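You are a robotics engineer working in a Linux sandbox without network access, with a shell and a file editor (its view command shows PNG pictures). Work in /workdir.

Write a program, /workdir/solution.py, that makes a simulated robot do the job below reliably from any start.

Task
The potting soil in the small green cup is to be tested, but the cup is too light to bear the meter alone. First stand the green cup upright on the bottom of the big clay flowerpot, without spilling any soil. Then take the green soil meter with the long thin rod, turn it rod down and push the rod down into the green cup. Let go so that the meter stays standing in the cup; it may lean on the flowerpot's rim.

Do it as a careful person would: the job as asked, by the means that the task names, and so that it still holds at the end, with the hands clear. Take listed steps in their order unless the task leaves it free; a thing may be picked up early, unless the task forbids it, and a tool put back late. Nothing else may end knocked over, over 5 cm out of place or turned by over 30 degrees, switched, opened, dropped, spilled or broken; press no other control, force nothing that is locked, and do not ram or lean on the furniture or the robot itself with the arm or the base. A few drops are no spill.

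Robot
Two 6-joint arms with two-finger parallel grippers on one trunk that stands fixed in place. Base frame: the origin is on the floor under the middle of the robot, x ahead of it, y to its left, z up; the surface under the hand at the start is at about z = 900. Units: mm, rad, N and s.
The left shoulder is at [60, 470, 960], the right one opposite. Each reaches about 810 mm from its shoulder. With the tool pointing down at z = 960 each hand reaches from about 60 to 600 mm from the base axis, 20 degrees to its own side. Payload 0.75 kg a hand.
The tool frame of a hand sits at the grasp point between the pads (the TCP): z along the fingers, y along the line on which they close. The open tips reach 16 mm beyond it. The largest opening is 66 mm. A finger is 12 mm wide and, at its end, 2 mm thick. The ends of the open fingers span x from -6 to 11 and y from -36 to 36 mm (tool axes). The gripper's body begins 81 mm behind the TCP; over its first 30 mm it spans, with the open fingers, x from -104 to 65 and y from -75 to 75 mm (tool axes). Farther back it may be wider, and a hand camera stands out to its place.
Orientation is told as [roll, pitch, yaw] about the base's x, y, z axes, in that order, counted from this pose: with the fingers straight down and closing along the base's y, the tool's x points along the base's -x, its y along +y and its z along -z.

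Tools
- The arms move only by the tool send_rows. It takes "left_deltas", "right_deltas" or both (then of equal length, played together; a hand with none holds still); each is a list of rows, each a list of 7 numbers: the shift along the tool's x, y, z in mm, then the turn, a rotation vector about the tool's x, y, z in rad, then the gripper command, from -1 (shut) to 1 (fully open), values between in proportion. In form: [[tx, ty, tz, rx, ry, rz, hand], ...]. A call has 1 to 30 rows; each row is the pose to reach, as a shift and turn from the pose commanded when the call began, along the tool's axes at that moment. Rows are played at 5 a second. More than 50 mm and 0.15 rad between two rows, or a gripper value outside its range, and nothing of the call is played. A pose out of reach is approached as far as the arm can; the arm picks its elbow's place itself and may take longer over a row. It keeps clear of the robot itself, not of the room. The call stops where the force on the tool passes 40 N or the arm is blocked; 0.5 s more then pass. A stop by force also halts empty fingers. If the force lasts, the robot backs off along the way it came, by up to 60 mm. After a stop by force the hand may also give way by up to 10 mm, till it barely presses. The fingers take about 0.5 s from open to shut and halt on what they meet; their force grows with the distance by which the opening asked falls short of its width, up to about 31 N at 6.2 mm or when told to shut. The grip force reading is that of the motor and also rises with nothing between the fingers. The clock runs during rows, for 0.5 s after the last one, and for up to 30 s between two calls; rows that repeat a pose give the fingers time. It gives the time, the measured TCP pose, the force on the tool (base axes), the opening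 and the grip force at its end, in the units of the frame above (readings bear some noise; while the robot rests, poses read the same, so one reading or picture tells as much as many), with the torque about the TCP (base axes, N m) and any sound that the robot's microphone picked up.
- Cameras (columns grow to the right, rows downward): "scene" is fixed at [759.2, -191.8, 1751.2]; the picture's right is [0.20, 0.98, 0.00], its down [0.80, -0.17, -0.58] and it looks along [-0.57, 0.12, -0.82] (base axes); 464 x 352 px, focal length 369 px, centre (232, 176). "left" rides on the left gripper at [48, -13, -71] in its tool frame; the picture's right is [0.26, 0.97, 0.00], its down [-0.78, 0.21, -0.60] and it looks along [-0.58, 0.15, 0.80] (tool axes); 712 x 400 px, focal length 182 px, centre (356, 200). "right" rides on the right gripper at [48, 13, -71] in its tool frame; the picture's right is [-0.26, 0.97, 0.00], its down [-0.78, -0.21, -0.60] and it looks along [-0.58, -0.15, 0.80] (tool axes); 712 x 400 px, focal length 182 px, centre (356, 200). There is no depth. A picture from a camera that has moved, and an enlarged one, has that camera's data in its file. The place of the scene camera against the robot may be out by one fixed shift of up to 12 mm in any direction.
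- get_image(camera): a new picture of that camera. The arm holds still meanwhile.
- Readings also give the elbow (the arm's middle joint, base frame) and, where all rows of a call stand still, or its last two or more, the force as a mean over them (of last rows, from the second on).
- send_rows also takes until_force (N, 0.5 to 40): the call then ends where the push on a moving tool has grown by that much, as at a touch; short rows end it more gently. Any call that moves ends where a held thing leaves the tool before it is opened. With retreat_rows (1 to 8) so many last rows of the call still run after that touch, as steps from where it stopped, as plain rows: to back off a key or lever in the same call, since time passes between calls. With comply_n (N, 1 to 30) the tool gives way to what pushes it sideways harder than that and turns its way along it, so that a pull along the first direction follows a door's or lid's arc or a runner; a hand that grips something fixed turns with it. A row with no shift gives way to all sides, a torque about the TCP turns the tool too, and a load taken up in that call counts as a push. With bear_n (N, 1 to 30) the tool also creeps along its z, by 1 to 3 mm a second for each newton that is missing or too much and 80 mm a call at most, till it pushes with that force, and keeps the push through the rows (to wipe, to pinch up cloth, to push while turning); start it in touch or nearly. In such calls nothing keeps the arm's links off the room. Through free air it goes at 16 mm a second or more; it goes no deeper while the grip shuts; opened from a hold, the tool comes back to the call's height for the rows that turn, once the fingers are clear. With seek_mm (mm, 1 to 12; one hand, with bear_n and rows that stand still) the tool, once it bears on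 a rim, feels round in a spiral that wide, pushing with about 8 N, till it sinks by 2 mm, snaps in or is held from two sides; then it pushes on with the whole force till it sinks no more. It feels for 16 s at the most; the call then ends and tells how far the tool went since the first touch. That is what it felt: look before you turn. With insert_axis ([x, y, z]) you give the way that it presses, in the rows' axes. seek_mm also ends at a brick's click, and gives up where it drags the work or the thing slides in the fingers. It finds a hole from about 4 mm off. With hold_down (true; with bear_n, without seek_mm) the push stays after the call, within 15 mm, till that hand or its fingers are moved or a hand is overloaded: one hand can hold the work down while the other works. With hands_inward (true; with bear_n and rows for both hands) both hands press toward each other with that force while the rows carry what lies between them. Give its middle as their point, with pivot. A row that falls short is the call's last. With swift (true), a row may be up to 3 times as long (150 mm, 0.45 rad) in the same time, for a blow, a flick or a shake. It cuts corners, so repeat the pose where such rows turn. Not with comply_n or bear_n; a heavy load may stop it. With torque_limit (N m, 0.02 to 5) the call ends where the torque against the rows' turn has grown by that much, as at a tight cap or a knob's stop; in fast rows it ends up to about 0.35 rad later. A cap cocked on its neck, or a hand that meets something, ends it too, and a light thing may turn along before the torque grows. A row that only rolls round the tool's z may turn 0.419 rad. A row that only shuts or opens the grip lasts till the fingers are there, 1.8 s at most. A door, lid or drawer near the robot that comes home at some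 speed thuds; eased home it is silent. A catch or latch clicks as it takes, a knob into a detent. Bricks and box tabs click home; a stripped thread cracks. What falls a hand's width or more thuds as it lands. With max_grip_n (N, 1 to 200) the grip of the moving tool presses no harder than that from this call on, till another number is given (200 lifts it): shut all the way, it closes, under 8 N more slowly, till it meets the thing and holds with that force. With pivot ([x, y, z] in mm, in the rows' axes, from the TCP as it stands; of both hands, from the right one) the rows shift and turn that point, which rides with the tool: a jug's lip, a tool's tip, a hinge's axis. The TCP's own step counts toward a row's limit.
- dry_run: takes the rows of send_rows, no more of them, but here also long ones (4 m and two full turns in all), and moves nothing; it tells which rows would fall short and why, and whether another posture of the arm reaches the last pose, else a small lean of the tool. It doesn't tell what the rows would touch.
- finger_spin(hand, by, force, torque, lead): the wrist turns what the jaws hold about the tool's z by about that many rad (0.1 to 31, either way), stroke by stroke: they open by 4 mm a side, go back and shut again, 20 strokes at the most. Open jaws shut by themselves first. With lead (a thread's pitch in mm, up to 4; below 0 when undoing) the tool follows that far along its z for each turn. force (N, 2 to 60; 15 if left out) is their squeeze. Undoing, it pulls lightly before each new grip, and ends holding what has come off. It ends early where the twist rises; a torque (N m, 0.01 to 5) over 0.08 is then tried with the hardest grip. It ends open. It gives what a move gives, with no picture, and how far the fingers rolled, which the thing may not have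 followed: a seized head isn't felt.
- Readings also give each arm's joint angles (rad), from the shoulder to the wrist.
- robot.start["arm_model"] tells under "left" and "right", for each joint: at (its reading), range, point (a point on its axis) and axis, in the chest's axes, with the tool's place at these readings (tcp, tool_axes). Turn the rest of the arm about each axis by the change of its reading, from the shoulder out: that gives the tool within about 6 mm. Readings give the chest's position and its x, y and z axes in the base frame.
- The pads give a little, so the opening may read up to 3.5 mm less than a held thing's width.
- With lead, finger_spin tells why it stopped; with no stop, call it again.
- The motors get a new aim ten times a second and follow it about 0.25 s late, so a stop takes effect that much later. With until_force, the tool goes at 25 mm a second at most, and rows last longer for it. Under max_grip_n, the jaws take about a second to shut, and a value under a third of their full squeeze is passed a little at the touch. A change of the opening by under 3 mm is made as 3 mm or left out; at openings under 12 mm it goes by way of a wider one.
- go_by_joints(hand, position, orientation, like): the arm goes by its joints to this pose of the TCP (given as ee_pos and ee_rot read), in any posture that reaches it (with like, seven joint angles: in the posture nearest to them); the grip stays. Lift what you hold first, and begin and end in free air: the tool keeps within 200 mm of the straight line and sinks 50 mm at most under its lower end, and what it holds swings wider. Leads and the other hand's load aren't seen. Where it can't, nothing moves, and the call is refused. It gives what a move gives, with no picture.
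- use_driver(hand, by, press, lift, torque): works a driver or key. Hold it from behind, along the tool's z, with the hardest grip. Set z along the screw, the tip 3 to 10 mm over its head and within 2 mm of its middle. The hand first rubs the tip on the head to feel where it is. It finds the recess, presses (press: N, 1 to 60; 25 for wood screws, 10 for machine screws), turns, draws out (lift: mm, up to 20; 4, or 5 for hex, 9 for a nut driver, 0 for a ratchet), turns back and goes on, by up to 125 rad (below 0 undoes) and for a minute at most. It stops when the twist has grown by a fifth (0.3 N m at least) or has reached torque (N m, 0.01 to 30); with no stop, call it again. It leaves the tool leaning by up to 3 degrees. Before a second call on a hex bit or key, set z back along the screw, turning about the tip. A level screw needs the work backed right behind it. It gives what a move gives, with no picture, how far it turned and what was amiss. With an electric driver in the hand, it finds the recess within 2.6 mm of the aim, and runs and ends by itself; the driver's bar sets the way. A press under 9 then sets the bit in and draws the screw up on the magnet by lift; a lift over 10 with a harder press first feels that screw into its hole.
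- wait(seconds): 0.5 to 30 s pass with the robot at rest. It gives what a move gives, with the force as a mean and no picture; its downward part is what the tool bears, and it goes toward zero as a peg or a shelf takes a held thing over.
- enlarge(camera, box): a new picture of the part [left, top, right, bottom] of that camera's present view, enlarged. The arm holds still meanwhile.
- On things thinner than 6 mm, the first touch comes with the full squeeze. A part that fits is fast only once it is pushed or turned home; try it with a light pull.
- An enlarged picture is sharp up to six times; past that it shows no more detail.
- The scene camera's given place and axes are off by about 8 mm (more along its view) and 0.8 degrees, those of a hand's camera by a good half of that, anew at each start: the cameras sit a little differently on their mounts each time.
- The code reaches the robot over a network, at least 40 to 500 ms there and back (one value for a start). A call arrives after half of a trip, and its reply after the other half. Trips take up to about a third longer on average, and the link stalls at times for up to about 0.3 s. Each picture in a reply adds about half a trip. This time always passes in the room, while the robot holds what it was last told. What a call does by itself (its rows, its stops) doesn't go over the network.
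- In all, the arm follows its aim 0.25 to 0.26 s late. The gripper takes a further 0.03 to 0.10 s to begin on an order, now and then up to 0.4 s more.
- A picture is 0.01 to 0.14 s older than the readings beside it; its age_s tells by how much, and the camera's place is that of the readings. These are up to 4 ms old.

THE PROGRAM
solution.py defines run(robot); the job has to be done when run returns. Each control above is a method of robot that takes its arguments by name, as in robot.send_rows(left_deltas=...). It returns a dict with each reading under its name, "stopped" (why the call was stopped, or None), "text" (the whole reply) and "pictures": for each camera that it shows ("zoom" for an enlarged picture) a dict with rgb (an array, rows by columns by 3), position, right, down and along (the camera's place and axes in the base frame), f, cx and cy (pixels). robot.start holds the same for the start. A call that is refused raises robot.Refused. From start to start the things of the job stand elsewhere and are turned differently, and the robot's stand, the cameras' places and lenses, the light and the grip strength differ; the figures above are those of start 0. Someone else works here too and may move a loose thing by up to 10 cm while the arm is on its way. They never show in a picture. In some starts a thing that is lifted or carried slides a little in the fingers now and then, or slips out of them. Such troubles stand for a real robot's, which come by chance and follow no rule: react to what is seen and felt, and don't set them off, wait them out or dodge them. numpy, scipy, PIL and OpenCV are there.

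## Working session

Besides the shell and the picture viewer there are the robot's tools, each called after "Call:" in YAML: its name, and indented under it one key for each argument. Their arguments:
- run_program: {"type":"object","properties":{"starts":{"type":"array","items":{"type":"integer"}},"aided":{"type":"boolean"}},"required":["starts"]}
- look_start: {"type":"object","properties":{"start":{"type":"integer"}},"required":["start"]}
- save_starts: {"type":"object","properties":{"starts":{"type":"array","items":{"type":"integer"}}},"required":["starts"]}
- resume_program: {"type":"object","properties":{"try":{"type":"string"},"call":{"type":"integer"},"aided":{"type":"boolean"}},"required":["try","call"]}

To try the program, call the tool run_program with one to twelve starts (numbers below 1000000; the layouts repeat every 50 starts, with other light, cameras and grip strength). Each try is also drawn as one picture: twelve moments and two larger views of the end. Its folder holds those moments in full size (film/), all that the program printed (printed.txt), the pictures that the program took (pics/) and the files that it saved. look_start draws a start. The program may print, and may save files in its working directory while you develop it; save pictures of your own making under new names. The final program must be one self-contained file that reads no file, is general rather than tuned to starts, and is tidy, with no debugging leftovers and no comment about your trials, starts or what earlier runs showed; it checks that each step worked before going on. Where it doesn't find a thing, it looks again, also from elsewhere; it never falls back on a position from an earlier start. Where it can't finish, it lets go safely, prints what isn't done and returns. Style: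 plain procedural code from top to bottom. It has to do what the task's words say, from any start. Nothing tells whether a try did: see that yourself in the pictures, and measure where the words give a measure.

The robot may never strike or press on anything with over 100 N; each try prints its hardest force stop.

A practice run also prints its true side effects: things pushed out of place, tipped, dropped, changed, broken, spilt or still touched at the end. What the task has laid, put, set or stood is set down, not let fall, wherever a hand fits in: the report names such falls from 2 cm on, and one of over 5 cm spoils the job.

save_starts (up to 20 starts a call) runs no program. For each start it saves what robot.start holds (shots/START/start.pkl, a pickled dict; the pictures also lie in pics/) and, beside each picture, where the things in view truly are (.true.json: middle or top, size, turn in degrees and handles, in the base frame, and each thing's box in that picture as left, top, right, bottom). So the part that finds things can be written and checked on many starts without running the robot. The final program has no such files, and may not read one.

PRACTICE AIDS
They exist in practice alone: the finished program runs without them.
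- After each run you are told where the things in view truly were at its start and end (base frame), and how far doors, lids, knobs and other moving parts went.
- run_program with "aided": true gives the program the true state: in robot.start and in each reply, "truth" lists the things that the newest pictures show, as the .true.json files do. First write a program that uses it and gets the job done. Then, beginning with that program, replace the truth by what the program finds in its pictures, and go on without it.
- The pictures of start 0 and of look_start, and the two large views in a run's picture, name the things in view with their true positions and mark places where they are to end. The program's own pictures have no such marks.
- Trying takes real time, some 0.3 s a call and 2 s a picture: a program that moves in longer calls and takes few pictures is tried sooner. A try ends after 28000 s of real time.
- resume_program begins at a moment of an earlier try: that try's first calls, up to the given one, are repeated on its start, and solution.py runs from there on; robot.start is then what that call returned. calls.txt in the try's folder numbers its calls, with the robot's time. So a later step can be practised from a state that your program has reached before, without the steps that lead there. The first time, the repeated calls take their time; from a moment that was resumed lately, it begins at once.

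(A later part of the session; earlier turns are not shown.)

```bash
cd /workdir; cat src/e_steps.py dev/dbg.py dev/sum.sh
```

```text
# ---------------------------------------------------------------- getting about

def travel(w, hand, goal):
    path = route(w, hand, goal)
    return path is not None and not play(w, hand, path, 150)


def rise(w, hand):
    """Draw the hand and its load up to the height of the pot's rim, keeping off what stands around."""
    here = hand_pose(w, hand)
    points = carry(here, hand_and_load(w, hand))
    foot = pose_of(points[points[:, 2].argmin()])
    grip = inverse(foot) @ here
    way = way_up(w, hand, foot, grip, carry(inverse(foot), points), standing(w))[0]
    return len(way) == 1 or not play(w, hand, [pose @ grip for pose in way[1:]], 70)


def park(w, hand):
    home = pose_of(arm_of(w, hand)[0] + (240, 0, 200), TOOL_DOWN)
    return apart(hand_pose(w, hand), home)[0] < 50 or rise(w, hand) and travel(w, hand, home)


def lookouts(w, hand):
    """Poses from which a hand's camera overlooks its side of the worktop."""
    inward = -1 if hand == "left" else 1
    return [pose_of(arm_of(w, hand)[0] + reach * heading(inward * swing) + 200 * UP,
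                    turn(UP, inward * swing) @ TOOL_DOWN) for reach, swing in ((300, 35), (420, 60))]


# ---------------------------------------------------------------- finding

def find(w, name):
    """Look for a thing on the worktop: where it last was, then all over with the arms aside, then from the hands."""
    if name in w["seen"] and locate(w, scene_view(w, w["poses"][name][:3, 3] + 40 * UP, 200), name):
        return True
    idle = [hand for hand in HANDS if hand not in w["holder"].values()]
    for hand in idle if name in w["seen"] else ():
        park(w, hand)
    for y in (-220, 40, 300) if name == "meter" else (170, -100, 400):
        if locate(w, scene_view(w, (400, y, TABLE_Z), 210), name):
            return True
    for hand in idle[::-1] if name == "meter" else idle:
        found = locate(w, hand_view(w, hand), name) or any(
            travel(w, hand, pose) and locate(w, hand_view(w, hand), name) for pose in lookouts(w, hand))
        park(w, hand)
        if found:
            return True
    return False


def first_look(w):
    views = {camera: make_view(w, camera, picture) for camera, picture in w["robot"].start["pictures"].items()}
    calibrated = {hand: calibrate_camera(w, views[hand]) for hand in HANDS}
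    for name in ("pot", "cup"):
        locate(w, views["scene"], name)
        for hand in HANDS:
            if calibrated[hand]:
                (track if name in w["seen"] else locate)(w, views[hand], name)
    for hand in HANDS:
        if not calibrated[hand]:
            any(travel(w, hand, pose) and calibrate_camera(w, hand_view(w, hand)) for pose in lookouts(w, hand))
            park(w, hand)


def cup_in_pot(w, view):
    """Whether the picture shows the cup upright on the pot's floor."""
    return try_at(w, view, "cup", pose_of(w["poses"]["pot"][:3, 3] + POT_FLOOR * UP), (6, 6, 1), (0.3, 0.3, 0.1))


# ---------------------------------------------------------------- taking up and setting down

def let_go(w, hand, name, opening):
    pose = thing_pose(w, name)
    set_fingers(w, hand, opening)
    w["holder"][name] = None
    reset(w, name, pose, 3, 2)


def still_held(w, hand, name, view=None):
    """Check the load in a picture. If it is gone, open the hand."""
    if in_fingers(w, view or hand_view(w, hand), name) or in_fingers(w, hand_view(w, hand), name):
        return True
    let_go(w, hand, name, PICK_OPENING[name])
    rest = pose_of((*w["poses"][name][:2, 3], TABLE_Z + REST_HEIGHT[name]), turn(UP, bearing(w["poses"][name][:3, 0])))
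    reset(w, name, rest, (3, 3, 0.3), 0.1)
    return False


def hover(w, hand, name, final):
    """Bring the open hand over a thing and return the grasp that it is ready for, or None."""
    w["opening"][hand] = PICK_OPENING[name]
    for _ in range(3):
        place = w["poses"][name]
        grasp = best_grasp(w, hand, name, place, final)
        if grasp is None:
            return None
        height = next((h for h in (100, 80, 60) if slack(w, hand, backed(place @ grasp, h)) > 5), 45)
        if not travel(w, hand, backed(place @ grasp, height)):
            return None
        view = hand_view(w, hand)
        track(w, view, "pot")
        if not locate(w, view, name):
            return None
        mm, degrees = apart(place, w["poses"][name])
        if mm < 25 and degrees < 10:
            return grasp
    return None


def pick(w, hand, name, final):
    """Take a thing from the worktop and lift it."""
    park(w, HANDS[hand == "left"])
    grasp = hover(w, hand, name, final)
    if grasp is None:
        return False
    for height in (40, 15, 0):
        place = w["poses"][name]
        if play(w, hand, [backed(place @ grasp, height)], 50):
            return False
        if height and not (locate(w, hand_view(w, hand), name) and apart(place, w["poses"][name])[0] < 10):
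            return False
    if settle(w, hand, w["poses"][name] @ grasp) > 8:
        return False
    st(w, hand, 'before shut')
    set_fingers(w, hand, 0)
    st(w, hand, 'shut')
    reset(w, name, inverse(hand_pose(w, hand)) @ w["poses"][name], 4, 4)
    w["holder"][name] = hand
    if not still_held(w, hand, name):
        return False
    play(w, hand, [shifted(hand_pose(w, hand), 35 * UP)], 50)
    st(w, hand, 'lifted')
    return still_held(w, hand, name)


def press_down(w, hand, name, height):
    """Go down until the held thing's lowest point is at this height. Returns how far above it the thing stays."""
    def gap():
        return carry(thing_pose(w, name), SURFACE[name])[:, 2].min() - height

    for _ in range(3):
        before = gap()
        if before < 0.5 or play(w, hand, [shifted(hand_pose(w, hand), -min(before + 1.5, 8) * UP)], 25):
            break
        st(w, hand, f'press {gap():.1f}')
        if before - gap() < 0.7:
            break
    return gap()


def set_down(w, hand, name, spots, next_hand):
    """Put the held thing on a free spot of the worktop."""
    spot = best_spot(w, hand, name, spots, next_hand)
    if spot is None or not rise(w, hand) or not travel(w, hand, shifted(spot, 40 * UP) @ inverse(w["poses"][name])):
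        return False
    view = hand_view(w, hand)
    track(w, view, "pot")
    if not still_held(w, hand, name, view):
        return False
    play(w, hand, [shifted(spot, height * UP) @ inverse(w["poses"][name]) for height in (20, 2)], 40)
    if press_down(w, hand, name, TABLE_Z - 2) > 15:
        return False
    let_go(w, hand, name, PICK_OPENING[name])
    reset(w, name, spot, (6, 6, 0.3), (0.1, 0.1, 0.1 + 4 * (name == "meter")))
    return rise(w, hand)


def fetch(w, name):
    """Take a thing in a hand that can put it in the pot, laying it handier first if need be. The hand, or None."""
    place = w["poses"][name]
    margins = {hand: entry_plan(w, hand, name, usual_grasp(w, hand, name, place))[1] for hand in HANDS}
    able = [hand for hand in (HANDS if name == "cup" else HANDS[::-1]) if margins[hand] > min(0, max(margins.values()) - 1)]
    for hand in able:
        if best_grasp(w, hand, name, place, True) is not None:
            return hand if pick(w, hand, name, True) else None
    for hand in sorted(HANDS, key=lambda h: h != able[0]):
        if best_grasp(w, hand, name, place, False) is not None:
            for each in HANDS:
                park(w, each)
            spots = free_spots(w, name)
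            if pick(w, hand, name, False):
                set_down(w, hand, name, spots, able[0])
            break
    return None


# ---------------------------------------------------------------- the job

def pot_view(w, above=0):
    """The scene camera's enlarged picture of the pot and of so many mm above its rim."""
    return scene_view(w, w["poses"]["pot"][:3, 3] + (POT_HEIGHT - 30 + above / 2) * UP, 115 + above / 3)


def look_into_pot(w, hand, name):
    """Check the load and what it goes into. Returns how far that has moved, or None if something is missing."""
    target = "pot" if name == "cup" else "cup"
    view, before = hand_view(w, hand), w["poses"][target]
    if not still_held(w, hand, name, view):
        return None
    loosen(w, "pot", (0.7, 0.7, 0), 0)
    views, seen = [view], track(w, view, "pot")
    if name == "meter" or not seen:
        views.append(pot_view(w, thing_pose(w, name)[2, 3] + 60 - TABLE_Z - POT_HEIGHT))
        seen = track(w, views[1], "pot") or seen
    if not (seen or locate(w, view, "pot") or find(w, "pot")):
        return None
    if name == "meter":
        in_fingers(w, views[1], "meter")
        if apart(w["poses"]["cup"], w["poses"]["pot"])[0] > 22 and not any(cup_in_pot(w, v) for v in views):
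            return None
    return apart(before, w["poses"][target])[0]


def lower(w, hand, name, stops, toward=None):
    """Bring the load over the pot and down to its place in stages, looking at each."""
    def plan():
        return entry_plan(w, hand, name, inverse(w["poses"][name]), toward)

    for _ in range(3):
        way, margin = plan()
        moved = look_into_pot(w, hand, name) if margin > -8 and travel(w, hand, way[-1]) else None
        if moved is None or moved < 15:
            break
    level = len(way)
    for stop in stops:
        st(w, hand, f'level {level}')
        if moved is None or moved > 15:
            return False
        way, margin = plan()
        if margin < -8 or play(w, hand, way[stop:level][::-1], 60 if stop else 25):
            return False
        level, moved = stop, look_into_pot(w, hand, name)
    st(w, hand, 'down')
    return moved is not None and moved < 15


def stand_cup(w, hand):
    if not lower(w, hand, "cup", (7, 2, 0)) or press_down(w, hand, "cup", TABLE_Z + POT_FLOOR) > 10:
        return False
    let_go(w, hand, "cup", CUP_RELEASE)
    st(w, hand, 'open')
    rise(w, hand)
    view = hand_view(w, hand)
    return locate(w, view, "pot") and cup_in_pot(w, view)


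def tip_in_soil(w):
    tip = carry(inverse(w["poses"]["cup"]) @ thing_pose(w, "meter"), (ROD_TIP, 0, 0))
    return np.hypot(*tip[:2]) < CUP_FOOT + 2 and -8 < tip[2] < 24


def lean_on_rim(w, hand, toward):
    """Tip the meter about the end of its rod until it all but touches the pot's rim."""
    frame = thing_pose(w, "meter") @ TIP_FRAME
    grip, surface = inverse(frame) @ hand_pose(w, hand), carry(inverse(TIP_FRAME), SURFACE["meter"])
    tip = np.r_[frame[:2, 3], w["poses"]["cup"][2, 3] + CUP_FLOOR + 1]
    lean = 10
    while lean < 35 and room(w, carry(leaning(tip, toward, lean + 1), surface), ["pot"]).min() > 2.5:
        lean += 1
    dprint('lean', lean, 'tip', frame[:3, 3], 'cup room', room(w, carry(leaning(tip, toward, lean), surface), ["cup"]).min())
    poses = [leaning(tip, toward, a) @ grip for a in np.linspace(10, lean, 4)[1:]]
    if play(w, hand, poses, 40):
        return False
    settle(w, hand, poses[-1])
    st(w, hand, 'leant')
    return True


def meter_in_cup(w, views):
    """Whether the pictures show the meter standing with its rod in the soil."""
    trial = supposing(w)
    allow_turn(trial, "meter", carry(w["poses"]["meter"], (ROD_TIP, 0, 0)), (6, 6, 4), 8)
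    for view in views:
        track(trial, view, "pot")
    seen = [track(trial, view, "meter", 30) for view in views]
    if not (any(seen) and tip_in_soil(trial) and angle_between(trial["poses"]["meter"][:3, 0], -UP) < 45):
        return False
    w.update(trial)
    return True


def stand_meter(w, hand):
    toward = meter_facing(w, hand, inverse(w["poses"]["meter"]))
    if not lower(w, hand, "meter", (9, 5, 0), toward):
        return False
    press_down(w, hand, "meter", w["poses"]["cup"][2, 3] + CUP_FLOOR + 2)
    if not tip_in_soil(w) or not lean_on_rim(w, hand, toward) or look_into_pot(w, hand, "meter") is None:
        return False
    let_go(w, hand, "meter", FULL_OPENING)
    st(w, hand, 'open')
    play(w, hand, [withdrawn(hand_pose(w, hand), toward)], 50)
    w["robot"].wait(seconds=2)
    return meter_in_cup(w, [pot_view(w, 100), hand_view(w, hand)])


def put_in(w, name):
    """One attempt to bring a thing from the worktop to its place. If it fails, the thing is laid down again."""
    if not find(w, "pot"):
        return False
    if name == "meter" and not cup_in_pot(w, pot_view(w)) and apart(w["poses"]["cup"], w["poses"]["pot"])[0] > 22:
        return False
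    if not w["holder"].get(name) and find(w, name):
        fetch(w, name)
    for _ in range(2):
        hand = w["holder"].get(name)
        if hand and rise(w, hand) and (stand_cup if name == "cup" else stand_meter)(w, hand):
            return True
    for hand in HANDS:
        rise(w, hand)
        if w["holder"].get(name) == hand:
            set_down(w, hand, name, free_spots(w, name), hand)
    return False


def run(robot):
    w = new_world(robot)
    first_look(w)
    find(w, "meter")
    for name in ("cup", "meter"):
        if not any(put_in(w, name) for _ in range(6)):
            print("Not done:", name)
            break
        for hand in HANDS:
            park(w, hand)


# ======== development hooks
import pickle
np.set_printoptions(precision=1,suppress=True,linewidth=200)
LOG=[]
import builtins
_F=open('dbg.txt','w')
def dprint(*a): builtins.print(*a,file=_F,flush=True)
def print(*a): builtins.print(*a); dprint('PRINT',*a)
NM={'pot':'clay plant pot','cup':'soil cup','meter':'soil moisture meter'}
TR={}
class Spy:
    def __init__(s,r): s.r=r; s.start=r.start; s.Refused=r.Refused; s.n=0; s.t=0; s.eat(r.start)
    def eat(s,rep):
        for t in rep.get('truth') or []:
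            if 'centre' in t: TR[t['name']]=t
        s.t=rep.get('time',s.t)
    def __getattr__(s,k):
        def f(**kw):
            rep=getattr(s.r,k)(**kw); s.n+=1; s.eat(rep)
            if rep.get('stopped'): dprint(f'   [{s.n}] STOPPED',rep['stopped'])
            for key in rep:
                if 'sound' in key or 'heard' in key or 'short' in key: dprint(f'   [{s.n}]',key,rep[key])
            return rep
        return f
def snapshot(w): return {k:(dict(v) if isinstance(v,dict) else set(v) if isinstance(v,set) else v) for k,v in w.items() if k!='robot'}
_mv=make_view
def make_view(w,camera,picture):
    v=_mv(w,camera,picture); v['n']=w['robot'].n
    LOG.append(dict(n=w['robot'].n,camera=camera,pic={k:picture[k] for k in('f','cx','cy')},jpg=cv2.imencode('.png',picture['rgb'])[1],before=snapshot(w),truth=dict(TR)))
    return v
def say(w,name):
    p=thing_pose(w,name); t=TR.get(NM[name]); c=carry(p,{'pot':[0,0,70],'cup':[0,0,42.5],'meter':[70,0,0]}[name])
    tilt=angle_between(p[:3,2],UP) if name!='meter' else angle_between(p[:3,0],-UP)
    o=f'{name} {c} tilt {tilt:.1f}'
    if t and 'truth' in w['robot'].start: o+=f" true {t['centre']} t{t.get('tilt')}"
    if name=='meter': o+=f" tip {carry(p,[180,0,0])}"
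    if w['holder'].get(name): o+=f" inhand {w['poses'][name][:3,3]} ax {np.degrees(w['poses'][name][:3,0 if name=='meter' else 2])}"
    return o
def hook(fn):
    def f(w,view,name,*a,**k):
        ok=fn(w,view,name,*a,**k); c=view['camera']
        e='' if c=='scene' else f" err {w['poses'][c][:3,3]} {np.degrees(rotation_vector(w['poses'][c][:3,:3]))}"
        if w['robot'].__class__ is Spy and name in w['seen']:
            dprint(f"   [{view.get('n')}] {c} {fn.__name__} {'ok ' if ok else 'NO '}"+(say(w,name)+e if ok else name))
        if LOG: LOG[-1]['after']=snapshot(w)
        return ok
    return f
HUSH=[0]
def st(w,h,tag): dprint(f"[{w['robot'].n}]",tag,hand_pose(w,h)[:3,3],'F',np.array(w['readings'][h+'_contact_force']),'w',w['readings'][h+'_grip_width'],'q',joints_of(w,h,w['read'][h])[0].round().astype(int))
track=hook(track); in_fingers=hook(in_fingers)
def traced(fn):
    def f(w,*a,**k):
        lab=fn.__name__+' '+' '.join(x for x in a if isinstance(x,str))
        r=fn(w,*a,**k)
        dprint(f"[{w['robot'].n} t{w['robot'].t:.0f}] == {lab} ->",r if isinstance(r,(bool,np.bool_,str,float,type(None))) else f'margin {r[1]:.1f}' if isinstance(r,tuple) else 'yes')
        return r
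    return f
for _n in 'find pick fetch set_down lower stand_cup stand_meter travel rise entry_plan settle relay cup_in_pot meter_in_cup press_down lean_on_rim'.split():
    if _n in globals(): globals()[_n]=traced(globals()[_n])
_run=run
def run(robot):
    try: _run(Spy(robot))
    finally: pickle.dump(LOG,open('log.pkl','wb'))
#!/bin/bash
# one line of steps per run
for r in "$@"; do for d in /workdir/runs/${r}_*; do echo "## $(basename $d): $(grep -E '==|STOPPED|PRINT|sound|heard' $d/dbg.txt | grep -vE '(entry_plan|settle|press_down)|(travel|rise|find|lower|lean_on_rim).*-> (True|yes)' | sed -E 's/ t[0-9]+\] == / /; s/ -> /:/; s/^ *\[//; s/  */ /g' | tr '\n' ';' | cut -c1-900)"; grep -E '^lean' $d/dbg.txt | tail -1; grep -E 'track ok meter' $d/dbg.txt | tail -1 | sed 's/ err.*//';  grep -E 'ok cup' $d/dbg.txt | tail -1 | sed 's/ err.*//'; done; done
```

```bash
cd /workdir; ls runs | tail -8; ls runs/009_start0*; cat runs/009_start0*/dbg.txt | head -80; cat runs/009_start0*/calls.txt | head -40
```

```text
004_start8
005_start9
006_start9
007_start9
008_start9
009_start0
009_start38
009_start9
calls.txt
dbg.txt
film
film.png
log.pkl
pics
printed.txt
solution.py
   [0] scene track ok pot [327.8  55.5 970. ] tilt 0.0 true [350.0, 60.0, 970.0] t0
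   [0] left track ok pot [336.9  61.2 970. ] tilt 0.0 true [350.0, 60.0, 970.0] t0 err [-1.7 -1.   4.3] [ 2.1 -3.5 -2.1]
   [0] right track NO pot
   [0] scene track ok cup [267.3 302.7 942.5] tilt 0.0 true [277.0, 301.0, 943.0] t0
   [0] left track ok cup [273.8 304.  942.6] tilt 0.0 true [277.0, 301.0, 943.0] t0 err [-2.7 -0.4  1.2] [ 1.8 -3.9 -0.8]
   [0] right track NO cup
   [1] scene track ok meter [ 377.4 -205.   911. ] tilt 90.0 true [388.0, -206.0, 911.0] t0 tip [ 461.7 -275.6  911. ]
[1 t0] == find meter -> True
   [2] scene track ok pot [343.   63.1 969.9] tilt 0.1 true [350.0, 60.0, 970.0] t0
[2 t0] == find pot -> True
   [3] scene track ok cup [274.4 303.7 942.7] tilt 0.0 true [277.0, 301.0, 943.0] t0
[3 t0] == find cup -> True
[3 t0] == entry_plan left cup -> margin 3.2
[3 t0] == entry_plan right cup -> margin -2.8
[5 t9] == travel left -> True
   [6] left track ok pot [342.6  63.4 969.8] tilt 0.1 true [350.0, 60.0, 970.0] t0 err [-2.6 -0.5  0.4] [ 1.5 -3.5 -1.4]
   [6] left track ok cup [274.2 304.5 942.8] tilt 0.0 true [277.0, 301.0, 943.0] t0 err [-4.5 -0.3 -2.4] [ 0.9 -3.8 -1. ]
   [8] left track ok cup [274.1 304.3 942.8] tilt 0.0 true [277.0, 301.0, 943.0] t0 err [-4.1  0.6 -2.4] [ 0.8 -4.1 -1.1]
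   [10] left track ok cup [274.  304.2 942.8] tilt 0.0 true [277.0, 301.0, 943.0] t0 err [-3.9  0.7 -1.6] [ 0.8 -4.  -1.1]
[11 t16] == settle left -> 1.2182876088467123
[11] before shut [280.6 265.9 980.2] F [ 0.8 -0.5  6.1] w 29.9 q [-41  84 100  -2  79 123]
[12] shut [280.7 266.1 979.9] F [ 0.2 -1.  10.1] w 2.3 q [-41  84 100  -2  79 123]
   [13] left in_fingers ok cup [277.7 301.9 942.8] tilt 0.4 true [281.0, 299.0, 943.0] t0 inhand [  6.3 -31.2  81.3] ax [  0.4  -3.  -57.2] err [-3.9  0.7 -1.6] [ 0.8 -4.  -1.1]
[14] lifted [ 279.1  267.6 1001.7] F [ -1.8   0.7 -10.2] w 1.8 q [-41  84  96  -2  85 123]
   [15] left in_fingers ok cup [273.7 303.6 952.2] tilt 0.8 true [277.0, 301.0, 951.0] t1 inhand [  5.5 -28.1  94.6] ax [ -0.4  -5.1 -57.1] err [-3.9  0.7 -1.6] [ 0.8 -4.  -1.1]
[15 t19] == pick left cup -> True
[15 t19] == fetch cup -> left
[16 t23] == rise left -> True
[16 t23] == entry_plan left cup -> margin 4.0
   [18] STOPPED stopped in row 11 (left hand): the held thing left the tool; the commanded pose is now the measured one
[18 t32] == travel left -> False
[18] level 13 [ 304.9  150.  1194.4] F [ 5.4 -7.4 10.3] w 0.0 q [-51  71  43  -2 106 -50]
[18 t32] == lower left cup -> False
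[18 t32] == stand_cup left -> False
[18 t32] == rise left -> True
[18 t32] == entry_plan left cup -> margin 4.0
[19 t35] == travel left -> True
   [20] left in_fingers NO cup
   [21] left in_fingers NO cup
[22] level 13 [ 314.6  105.2 1158.1] F [-3.3  4.3 -1.7] w 29.9 q [-53  63  38  -3 105 -97]
[22 t37] == lower left cup -> False
[22 t37] == stand_cup left -> False
[22 t37] == rise left -> True
[22 t37] == rise right -> True
   [23] scene track ok pot [342.2  63.6 969.8] tilt 0.1 true [350.0, 60.0, 970.0] t0
[23 t37] == find pot -> True
   [24] scene track NO cup
   [24] scene track ok cup [211.5 194.9 942.5] tilt 0.0 true [313.0, 114.0, 1083.0] t0
[24 t37] == find cup -> True
[24 t37] == entry_plan left cup -> margin 3.2
[24 t37] == entry_plan right cup -> margin -3.0
[25 t42] == travel left -> True
   [26] left track ok pot [342.5  63.5 969.7] tilt 0.1 true [350.0, 60.0, 970.0] t0 err [-2.4  0.4 -2.2] [ 0.7 -3.9 -1.1]
   [26] left track NO cup
   [26] left track ok cup [261.5 169.5 942.5] tilt 0.0 true [267.0, 163.0, 943.0] t0 err [-2.5  0.9 -1.9] [ 0.6 -3.8 -1.2]
[27 t45] == travel left -> True
   [28] left track ok pot [342.4  63.6 969.8] tilt 0.1 true [350.0, 60.0, 970.0] t0 err [-1.6  0.5 -0.7] [ 0.5 -3.3 -1.3]
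   [28] left track ok cup [262.1 168.7 942.5] tilt 0.0 true [267.0, 163.0, 943.0] t0 err [-1.2  1.1 -1.1] [ 0.4 -3.4 -1.5]
   [30] left track ok cup [262.2 168.6 942.5] tilt 0.0 true [267.0, 163.0, 943.0] t0 err [-2.   1.3 -1.4] [ 0.4 -3.1 -1.5]
   [32] left track ok cup [262.1 168.4 942.5] tilt 0.0 true [267.0, 163.0, 943.0] t0 err [-2.4  1.3 -1.2] [ 0.2 -3.3 -1.4]
[33 t52] == settle left -> 1.1535526701614598
[33] before shut [245.9 203.4 980. ] F [ 1.2 -1.3  7.1] w 29.9 q [-53  83  99  -3  73 -84]
[34] shut [246.1 203.1 979.3] F [-0.8  2.   5.5] w 3.7 q [-53  83  99  -3  73 -84]
   [35] left in_fingers ok cup [261.9 170.7 942.4] tilt 0.2 true [267.0, 165.0, 943.0] t0 inhand [  2.5 -32.2  81.1] ax [ -0.1  -2.6 -57.2] err [-2.4  1.3 -1.2] [ 0.2 -3.3 -1.4]
[36] lifted [244.3 205.6 998.7] F [-2.   0.3 -9.7] w 3.7 q [-53  83  96  -3  79 -84]
   [37] left in_fingers ok cup [259.1 174.6 960.2] tilt 2.5 true [265.0, 169.0, 960.0] t3 inhand [  2.6 -31.7  81.3] ax [ -0.3  -3.  -57.2] err [-2.4  1.3 -1.2] [ 0.2 -3.3 -1.4]
[37 t55] == pick left cup -> True
[37 t55] == fetch cup -> left
[38 t59] == rise left -> True
[38 t59] == entry_plan left cup -> margin 4.3
[39 t62] == travel left -> True
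   [40] left in_fingers ok cup [ 335.5   74.5 1122.8] tilt 7.4 true [341.0, 67.0, 1124.0] t7 inhand [  1.2 -30.8  81.4] ax [ -0.5  -3.2 -57.2] err [-2.4  1.3 -1.2] [ 0.2 -3.3 -1.4]
   [40] left track ok pot [342.7  63.6 969.8] tilt 0.1 true [350.0, 60.0, 970.0] t0 err [-6.7  0.6 -0. ] [-0.9 -3.7 -1.1]
[40] level 13 [ 308.   106.  1156.3] F [-11.8  18.4 -17.4] w 2.1 q [-54  63  39  -2 105 -94]
[40 t62] == entry_plan left cup -> margin 4.7
   [42] left in_fingers ok cup [ 348.4   57.1 1037.1] tilt 0.7 true [357.0, 52.0, 1035.0] t2 inhand [  1.3 -30.6  81.2] ax [ -0.5  -3.2 -57.2] err [-6.7  0.6 -0. ] [-0.9 -3.7 -1.1]
   [42] left track ok pot [342.6  63.7 969.8] tilt 0.1 true [350.0, 60.0, 970.0] t0 err [-5.5  0.1 -1.6] [-1.4 -2.7 -1.1]
[42] level 7 [ 330.3   85.4 1072.8] F [ 2.4 -3.8  5.8] w 2.3 q [-53  53  40  -2 103 -90]
[42 t65] == entry_plan left cup -> margin 4.7
   [44] left in_fingers ok cup [346.6  61.1 970.3] tilt 6.7 true [355.0, 56.0, 969.0] t8 inhand [  0.3 -30.3  81.2] ax [  0.1  -3.5 -57.2] err [-5.5  0.1 -1.6] [-1.4 -2.7 -1.1]
1 0.6 s enlarge
2 1.0 s enlarge
3 1.3 s enlarge
4 5.6 s send_rows
5 9.3 s send_rows
6 9.4 s get_image
7 11.8 s send_rows
8 12.0 s get_image
9 13.8 s send_rows
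10 13.9 s get_image
11 15.7 s send_rows
12 17.1 s send_rows
13 17.2 s get_image
14 19.3 s send_rows
15 19.4 s get_image
16 23.2 s send_rows
17 28.3 s send_rows
18 31.5 s send_rows
19 34.9 s send_rows
20 35.1 s get_image
21 35.4 s get_image
22 37.0 s send_rows
23 37.1 s enlarge
24 37.4 s enlarge
25 41.8 s send_rows
26 41.9 s get_image
27 45.4 s send_rows
28 45.5 s get_image
29 48.1 s send_rows
30 48.3 s get_image
31 50.3 s send_rows
32 50.4 s get_image
33 51.6 s send_rows
34 53.0 s send_rows
35 53.2 s get_image
36 55.2 s send_rows
37 55.4 s get_image
38 59.3 s send_rows
39 61.9 s send_rows
40 62.1 s get_image
```

View /workdir/runs/009_start0/film.png

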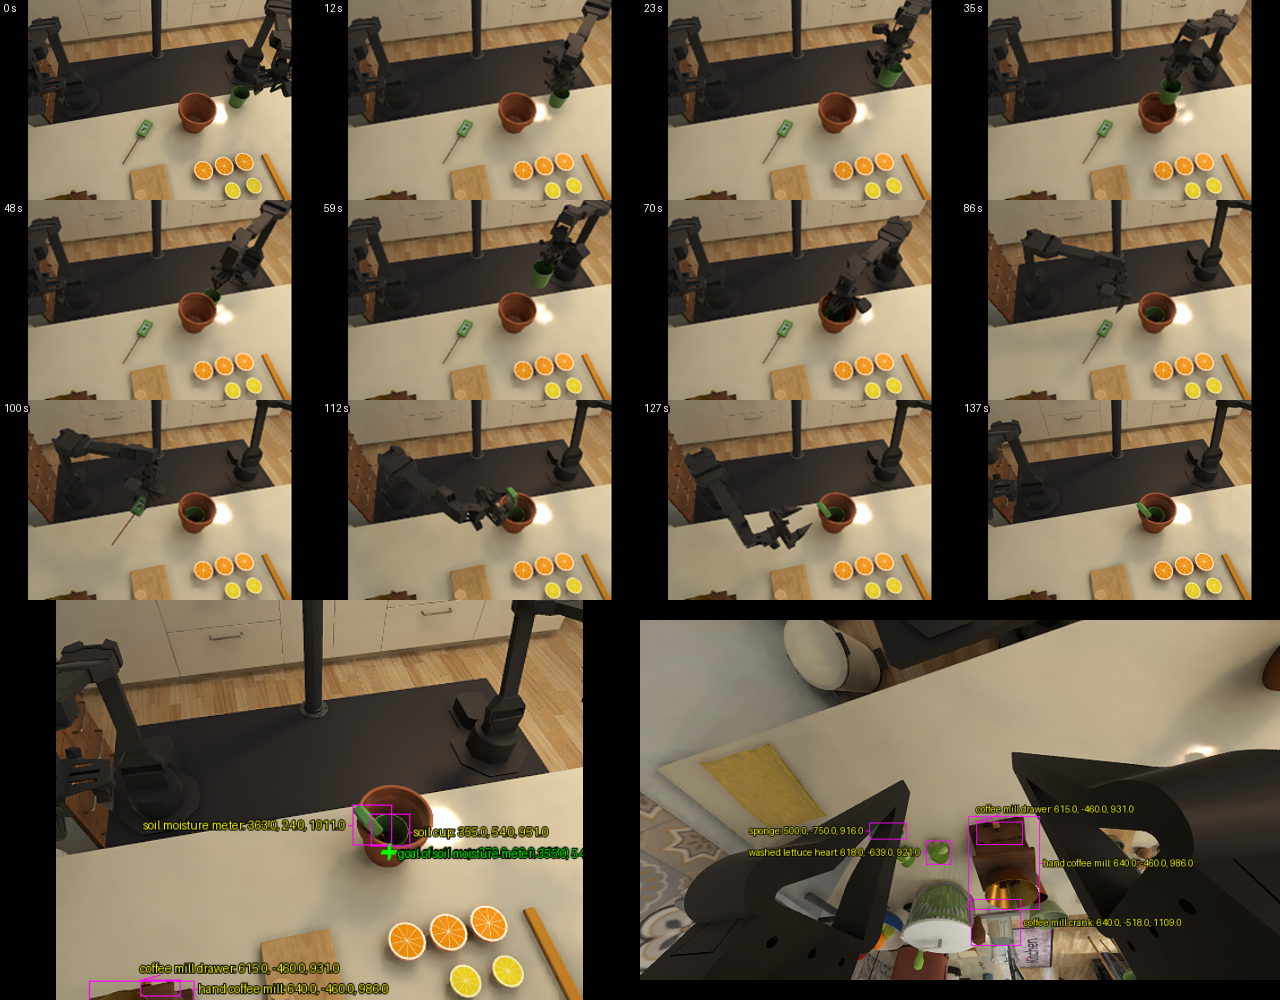

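```bash
cd /workdir; sed -n 80,200p runs/009_start0*/dbg.txt; cat runs/009_start0/printed.txt; ls runs/009_start0/pics | head -50; cat shots/0/pics/*scene.true.json | head -80
```

```text
   [44] left in_fingers ok cup [346.6  61.1 970.3] tilt 6.7 true [355.0, 56.0, 969.0] t8 inhand [  0.3 -30.3  81.2] ax [  0.1  -3.5 -57.2] err [-5.5  0.1 -1.6] [-1.4 -2.7 -1.1]
   [44] left track ok pot [342.7  64.  969.8] tilt 0.1 true [350.0, 60.0, 970.0] t0 err [-5.5 -1.5 -2.3] [-0.4 -2.2 -1.6]
[44] level 2 [ 328.9   84.6 1010.2] F [ 3.1 -3.   5.5] w 2.3 q [-54  51  48  -1  98 -91]
[44 t68] == entry_plan left cup -> margin 4.7
   [46] left in_fingers ok cup [347.3  57.3 949.5] tilt 1.3 true [355.0, 53.0, 951.0] t0 inhand [ -0.6 -31.4  80.2] ax [  0.2  -2.6 -57.2] err [-5.5 -1.5 -2.3] [-0.4 -2.2 -1.6]
   [46] left track ok pot [343.2  64.4 969.8] tilt 0.1 true [350.0, 60.0, 970.0] t0 err [-6.8 -2.6 -2.2] [-0.  -2.7 -1.8]
[46] down [326.2  84.1 986.6] F [  8.8 -10.2  14.5] w 2.3 q [-54  56  60  -2  86 -90]
[46 t70] == lower left cup -> True
[46 t70] == press_down left cup -> -1.7134941657401441
[47] open [326.2  84.1 986.2] F [ 1.5 -2.6  4.2] w 10.3 q [-54  56  61  -2  85 -90]
[48 t75] == rise left -> True
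   [49] left track ok pot [343.   64.2 969.8] tilt 0.1 true [350.0, 60.0, 970.0] t0 err [-5.6 -1.6 -0.3] [-0.7 -2.3 -1.7]
   [49] left track ok cup [345.3  60.  952.4] tilt 0.0 true [355.0, 53.0, 951.0] t0 err [-7.1  0.8 -0.5] [-0.7 -2.3 -1.8]
[49 t75] == cup_in_pot  -> True
[49 t75] == stand_cup left -> True
[50 t76] == rise left -> True
[51 t81] == travel left -> True
   [52] scene track ok pot [341.4  66.  969.6] tilt 0.1 true [350.0, 60.0, 970.0] t0
[52 t81] == find pot -> True
   [53] scene track ok cup [345.7  61.2 951.1] tilt 0.1 true [355.0, 53.0, 951.0] t0
[53 t81] == cup_in_pot  -> True
   [54] scene track ok meter [ 373.7 -198.6  911. ] tilt 90.0 true [388.0, -206.0, 911.0] t0 tip [ 457.9 -269.5  911. ]
[54 t81] == find meter -> True
[54 t81] == entry_plan left meter -> margin 21.9
[54 t81] == entry_plan right meter -> margin 17.3
[55 t86] == travel right -> True
   [56] right track NO pot
   [56] right track ok meter [ 375.  -199.8  911. ] tilt 90.0 true [388.0, -206.0, 911.0] t0 tip [ 459.  -270.8  911. ] err [-4.5  4.8  6.1] [-4.  -0.5  3. ]
   [58] right track ok meter [ 374.7 -200.2  911. ] tilt 90.0 true [388.0, -206.0, 911.0] t0 tip [ 458.4 -271.6  911. ] err [-4.3  5.4  4.9] [-4.5 -0.5  3.3]
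   [60] right track ok meter [ 374.8 -200.4  911. ] tilt 90.0 true [388.0, -206.0, 911.0] t0 tip [ 458.2 -272.1  911. ] err [-4.5  5.4  4.1] [-4.7 -0.5  3.4]
[62 t93] == settle right -> 2.1137075471497133
[62] before shut [ 321.7 -155.2  923.2] F [1.  3.4 5.6] w 66.0 q [ 60  63  89 -23  69 114]
[63] shut [ 322.2 -155.4  922. ] F [3.  8.3 9.1] w 43.0 q [ 60  63  89 -24  68 114]
   [64] right in_fingers ok meter [ 374.7 -200.7  910.9] tilt 90.1 true [388.0, -206.0, 911.0] t0 tip [ 458.3 -272.2  911. ] inhand [ 5.4 -0.3  9.9] ax [-51.8   0.1  24.5] err [-4.5  5.4  4.1] [-4.7 -0.5  3.4]
[65] lifted [ 320.7 -158.7  938.3] F [-2.2 -1.4 -9.6] w 43.0 q [ 60  64  86 -23  73 112]
   [66] right in_fingers ok meter [ 372.9 -204.5  927.8] tilt 90.5 true [386.0, -210.0, 928.0] t2 tip [ 456.3 -276.2  928.7] inhand [ 5.3 -0.3  9.8] ax [-51.7   0.1  24.6] err [-4.5  5.4  4.1] [-4.7 -0.5  3.4]
[66 t96] == pick right meter -> True
[66 t96] == fetch meter -> right
[67 t100] == rise right -> True
[67 t100] == entry_plan right meter -> margin 17.3
[68 t106] == travel right -> True
   [69] right in_fingers ok meter [ 355.5   20.3 1190.3] tilt 8.8 true [364.0, 22.0, 1174.0] t99 tip [ 352.1   36.9 1081.6] inhand [ 5.1 -0.3 12.6] ax [-51.5   0.1  25.2] err [-4.5  5.4  4.1] [-4.7 -0.5  3.4]
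   [69] right track ok pot [341.1  66.4 969.6] tilt 0.1 true [350.0, 60.0, 970.0] t0 err [ -8.1  12.2 -13.8] [-2.3 -4.6  3.3]
   [70] scene track ok pot [340.9  66.5 969.6] tilt 0.1 true [350.0, 60.0, 970.0] t0
   [70] scene in_fingers ok meter [ 354.1   29.7 1174.1] tilt 11.5 true [364.0, 22.0, 1174.0] t100 tip [ 360.4   50.7 1066.3] inhand [ 5.1 -0.3 12.6] ax [-51.5   0.2  25. ]
[70] level 13 [ 354.7    3.7 1241.4] F [-15.2 -11.9  -9.8] w 43.0 q [ 37  59  44  71  72 108]
[70 t106] == entry_plan right meter -> margin 17.3
   [72] right in_fingers ok meter [ 364.3   30.7 1122.9] tilt 7.8 true [371.0, 24.0, 1122.0] t99 tip [ 358.8   44.6 1013.9] inhand [ 4.9 -0.2 12.3] ax [-51.8   0.3  24.6] err [-12.   12.3 -12.7] [-2.3 -5.6  3.3]
   [72] right track ok pot [341.1  66.5 969.6] tilt 0.1 true [350.0, 60.0, 970.0] t0 err [-13.3  12.3 -14. ] [-2.3 -5.3  3.4]
   [73] scene track ok pot [341.   66.6 969.6] tilt 0.1 true [350.0, 60.0, 970.0] t0
   [73] scene in_fingers ok meter [ 362.    30.8 1122.1] tilt 8.3 true [371.0, 24.0, 1122.0] t99 tip [ 356.2   45.5 1013.2] inhand [ 5.  -0.2 12.3] ax [-51.6   0.3  24.8]
[73] level 9 [ 370.1    9.  1190.3] F [16.3 10.9  8.4] w 43.0 q [ 37  55  47  73  73 108]
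[73 t109] == entry_plan right meter -> margin 17.3
   [75] right in_fingers ok meter [ 354.1   34.1 1072.3] tilt 7.9 true [361.0, 27.0, 1074.0] t99 tip [348.7  48.2 963.4] inhand [ 4.9 -0.1 12.3] ax [-51.7   0.4  24.6] err [-14.   11.8 -13.7] [-2.2 -5.5  3.3]
   [75] right track ok pot [341.5  66.7 969.6] tilt 0.1 true [350.0, 60.0, 970.0] t0 err [-15.7  11.4 -13.3] [-2.  -5.3  3.5]
   [76] scene track ok pot [341.1  66.5 969.6] tilt 0.1 true [350.0, 60.0, 970.0] t0
   [76] scene in_fingers ok meter [ 351.7   33.9 1073.4] tilt 8.3 true [361.0, 27.0, 1074.0] t99 tip [346.   48.8 964.5] inhand [ 5.  -0.2 12.4] ax [-51.6   0.4  24.9]
[76] level 5 [ 359.7   11.9 1141.6] F [18.8 13.6  3.8] w 43.0 q [37 57 59 76 69 98]
[76 t112] == entry_plan right meter -> margin 17.3
   [78] right in_fingers ok meter [ 349.3   38.1 1040.4] tilt 10.3 true [358.0, 31.0, 1042.0] t101 tip [346.1  57.5 932.1] inhand [ 5.  -0.2 12.3] ax [-51.6   0.3  24.8] err [-16.2  11.1 -12.8] [-2.  -5.6  3.7]
   [78] right track ok pot [341.5  66.5 969.6] tilt 0.1 true [350.0, 60.0, 970.0] t0 err [-16.7  10.8 -11. ] [-1.5 -5.3  3.8]
   [79] scene track ok pot [341.1  66.6 969.6] tilt 0.1 true [350.0, 60.0, 970.0] t0
   [79] scene in_fingers ok meter [ 348.1   38.8 1042.5] tilt 11.0 true [358.0, 31.0, 1042.0] t101 tip [343.8  59.4 934.5] inhand [ 5.  -0.2 12.4] ax [-51.6   0.3  25. ]
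[79] down [ 355.4   13.3 1109.5] F [4.  2.9 6. ] w 43.0 q [38 56 66 81 67 87]
[79 t116] == lower right meter -> True
[80] press 12.1 [ 356.8   13.7 1101.8] F [2.8 1.4 5.1] w 43.0 q [38 56 67 81 67 86]
[81] press 3.3 [ 356.7   13.7 1093.1] F [3.8 1.  5. ] w 43.0 q [38 55 68 82 67 84]
[82] press -0.7 [ 356.6   13.6 1089. ] F [4.7 1.7 5.9] w 43.0 q [38 55 69 82 67 84]
[82 t120] == press_down right meter -> -0.7041919321331989
lean 19 tip [345.8  59.3 913.8] cup room 6.9760565958629694
[83 t121] == settle right -> 0.42508358493148307
[83] leant [ 367.8   -8.7 1080.4] F [3.4 3.7 5.2] w 43.0 q [34 55 76 93 70 74]
[83 t121] == lean_on_rim right -> True
   [84] right in_fingers ok meter [ 356.6   25.2 1017.7] tilt 19.1 true [364.0, 20.0, 1020.0] t110 tip [345.6  59.4 913.7] inhand [ 4.9 -0.2 12.4] ax [-51.6   0.2  25. ] err [-16.8  11.  -11. ] [-1.5 -5.2  4. ]
   [84] right track ok pot [341.5  66.3 969.6] tilt 0.1 true [350.0, 60.0, 970.0] t0 err [-18.9  12.4  -9. ] [-1.  -5.5  4.3]
   [85] scene track ok pot [341.1  66.6 969.6] tilt 0.1 true [350.0, 60.0, 970.0] t0
   [85] scene in_fingers NO meter
[86] open [ 365.4   -7.4 1081.6] F [-3.2 -0.5  2.2] w 66.0 q [34 55 76 93 70 74]
   [89] scene track ok pot [341.1  66.6 969.6] tilt 0.1 true [350.0, 60.0, 970.0] t0
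   [90] right track ok pot [341.   66.6 969.6] tilt 0.1 true [350.0, 60.0, 970.0] t0 err [-18.3  12.4  -7.8] [-1.  -5.6  4. ]
   [89] scene track NO meter
   [90] right track ok meter [ 355.9   24.6 1012.5] tilt 24.5 true [363.0, 22.0, 1012.0] t115 tip [344.7  68.9 912.4] err [-18.3  11.6  -7.7] [-1.  -5.6  4. ]
[90 t130] == meter_in_cup  -> True
[90 t130] == stand_meter right -> True
[91 t132] == rise right -> True
[92 t137] == travel right -> True
000_left.json
000_left.png
000_right.json
000_right.png
000_scene.json
000_scene.png
001_zoom.json
001_zoom.png
002_zoom.json
002_zoom.png
003_zoom.json
003_zoom.png
007_left.json
007_left.png
010_left.json
010_left.png
012_left.json
012_left.png
016_left.json
016_left.png
018_left.json
018_left.png
026_left.json
026_left.png
027_left.json
027_left.png
029_zoom.json
029_zoom.png
030_zoom.json
030_zoom.png
033_left.json
033_left.png
035_left.json
035_left.png
038_left.json
038_left.png
040_left.json
040_left.png
043_left.json
043_left.png
046_left.json
046_left.png
050_left.json
050_left.png
053_left.json
053_left.png
055_left.json
055_left.png
058_left.json
058_left.png
{"time_s": 0.0, "things": [{"name": "soil cup", "centre": [277.0, 301.0, 943.0], "size": [80.0, 76.0, 85.0], "yaw": 93.0, "tilt": 0, "foot_top_z": [900.0, 985.0], "box": [353, 151, 391, 191]}, {"name": "clay pot", "top": [350.0, 60.0, 908.0], "size": [65.0, 65.0], "yaw": -90.0}, {"name": "soil moisture meter", "centre": [388.0, -206.0, 911.0], "size": [220.0, 44.0, 22.0], "yaw": -39.0, "tilt": 0, "foot_top_z": [900.0, 922.0], "box": [166, 210, 220, 289]}, {"name": "clay plant pot", "centre": [350.0, 60.0, 970.0], "size": [155.0, 155.0, 140.0], "yaw": -90.0, "tilt": 0, "foot_top_z": [900.0, 1040.0], "box": [265, 163, 333, 235]}, {"name": "orange half", "centre":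 [570.0, 200.0, 918.0], "size": [74.0, 74.0, 37.0], "yaw": -90.0, "tilt": 0, "foot_top_z": [900.0, 937.0], "box": [364, 269, 398, 302]}, {"name": "orange half", "centre": [570.0, 115.0, 918.0], "size": [74.0, 74.0, 37.0], "yaw": -90.0, "tilt": 0, "foot_top_z": [900.0, 937.0], "box": [328, 276, 362, 310]}, {"name": "coffee mill crank", "centre": [640.0, -518.0, 1109.0], "handles": [[640.0, -535.0, 1119.0]], "moves": "turns", "axis": [0.0, 0.0, -1.0], "pivot": [640.0, -460.0, 1071.0], "now": -0.0, "shut_open": [0.0, 360.0]}, {"name": "lemon half", "centre": [660.0, 200.0, 914.0], "size": [58.0, 58.0, 29.0], "yaw": -90.0, "tilt": 0, "foot_top_z": [900.0, 929.0], "box": [383, 312, 412, 341]}, {"name": "coffee mill drawer", "centre": [615.0, -460.0, 931.0], "handles": [[551.0, -460.0, 937.0]], "moves": "slides", "axis": [-1.0, 0.0, 0.0], "now": 0.0, "shut_open": [0.0, 75.0], "box": [74, 334, 109, 348]}, {"name": "lever citrus press", "centre": [690.0, 380.0, 1077.0], "size": [170.0, 280.0, 355.0], "yaw": -90.0, "tilt": 0, "foot_top_z": [900.0, 1255.0], "box": [411, 270, 464, 352]}, {"name": "hand coffee mill", "centre": [640.0, -460.0, 986.0], "size": [150.0, 150.0, 172.0], "yaw": -90.0, "tilt": 0, "foot_top_z": [900.0, 1072.0], "box": [29, 335, 121, 352]}, {"name": "orange half", "centre": [570.0, 30.0, 918.0], "size": [74.0, 74.0, 37.0], "yaw": -90.0, "tilt": 0, "foot_top_z": [900.0, 937.0], "box": [292, 283, 326, 318]}, {"name": "lemon half", "centre": [660.0, 115.0, 914.0], "size": [58.0, 58.0, 29.0], "yaw": -90.0, "tilt": 0, "foot_top_z": [900.0, 929.0], "box": [346, 321, 375, 350]}, {"name": "vacuum jar lid", "centre": [616.0, 641.0, 1011.0], "handles": [[534.0, 640.0, 1009.0]], "moves": "turns", "axis": [0.0, 1.0, 0.0], "pivot": [688.0, 640.0, 1007.0], "now": 0.0, "shut_open":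 [0.0, 100.0]}, {"name": "washed lettuce heart", "centre": [618.0, -639.0, 921.0], "size": [70.0, 67.0, 45.0], "yaw": -90.0, "tilt": 6, "foot_top_z": [894.0, 948.0]}, {"name": "vacuum storage jar", "centre": [626.0, 640.0, 951.0], "size": [120.0, 132.0, 102.0], "yaw": -90.0, "tilt": 0, "foot_top_z": [900.0, 1002.0]}]}
```

```bash
cd /workdir; python3 -c "
from PIL import Image
d='runs/009_start0/pics/'
ims=[Image.open(d+n).convert('RGB').resize((712,400)) for n in ['016_left.png','018_left.png','026_left.png','027_left.png','030_zoom.png','033_left.png']]
m=Image.new('RGB',(1424,1200))
for i,im in enumerate(ims): m.paste(im,((i%2)*712,(i//2)*400))
m.save('dev/m.png')"; ls runs/009_start0/film
```

```text
00_0s.png
01_12s.png
02_23s.png
03_35s.png
04_48s.png
05_59s.png
06_70s.png
07_86s.png
08_100s.png
09_112s.png
10_127s.png
11_137s.png
```

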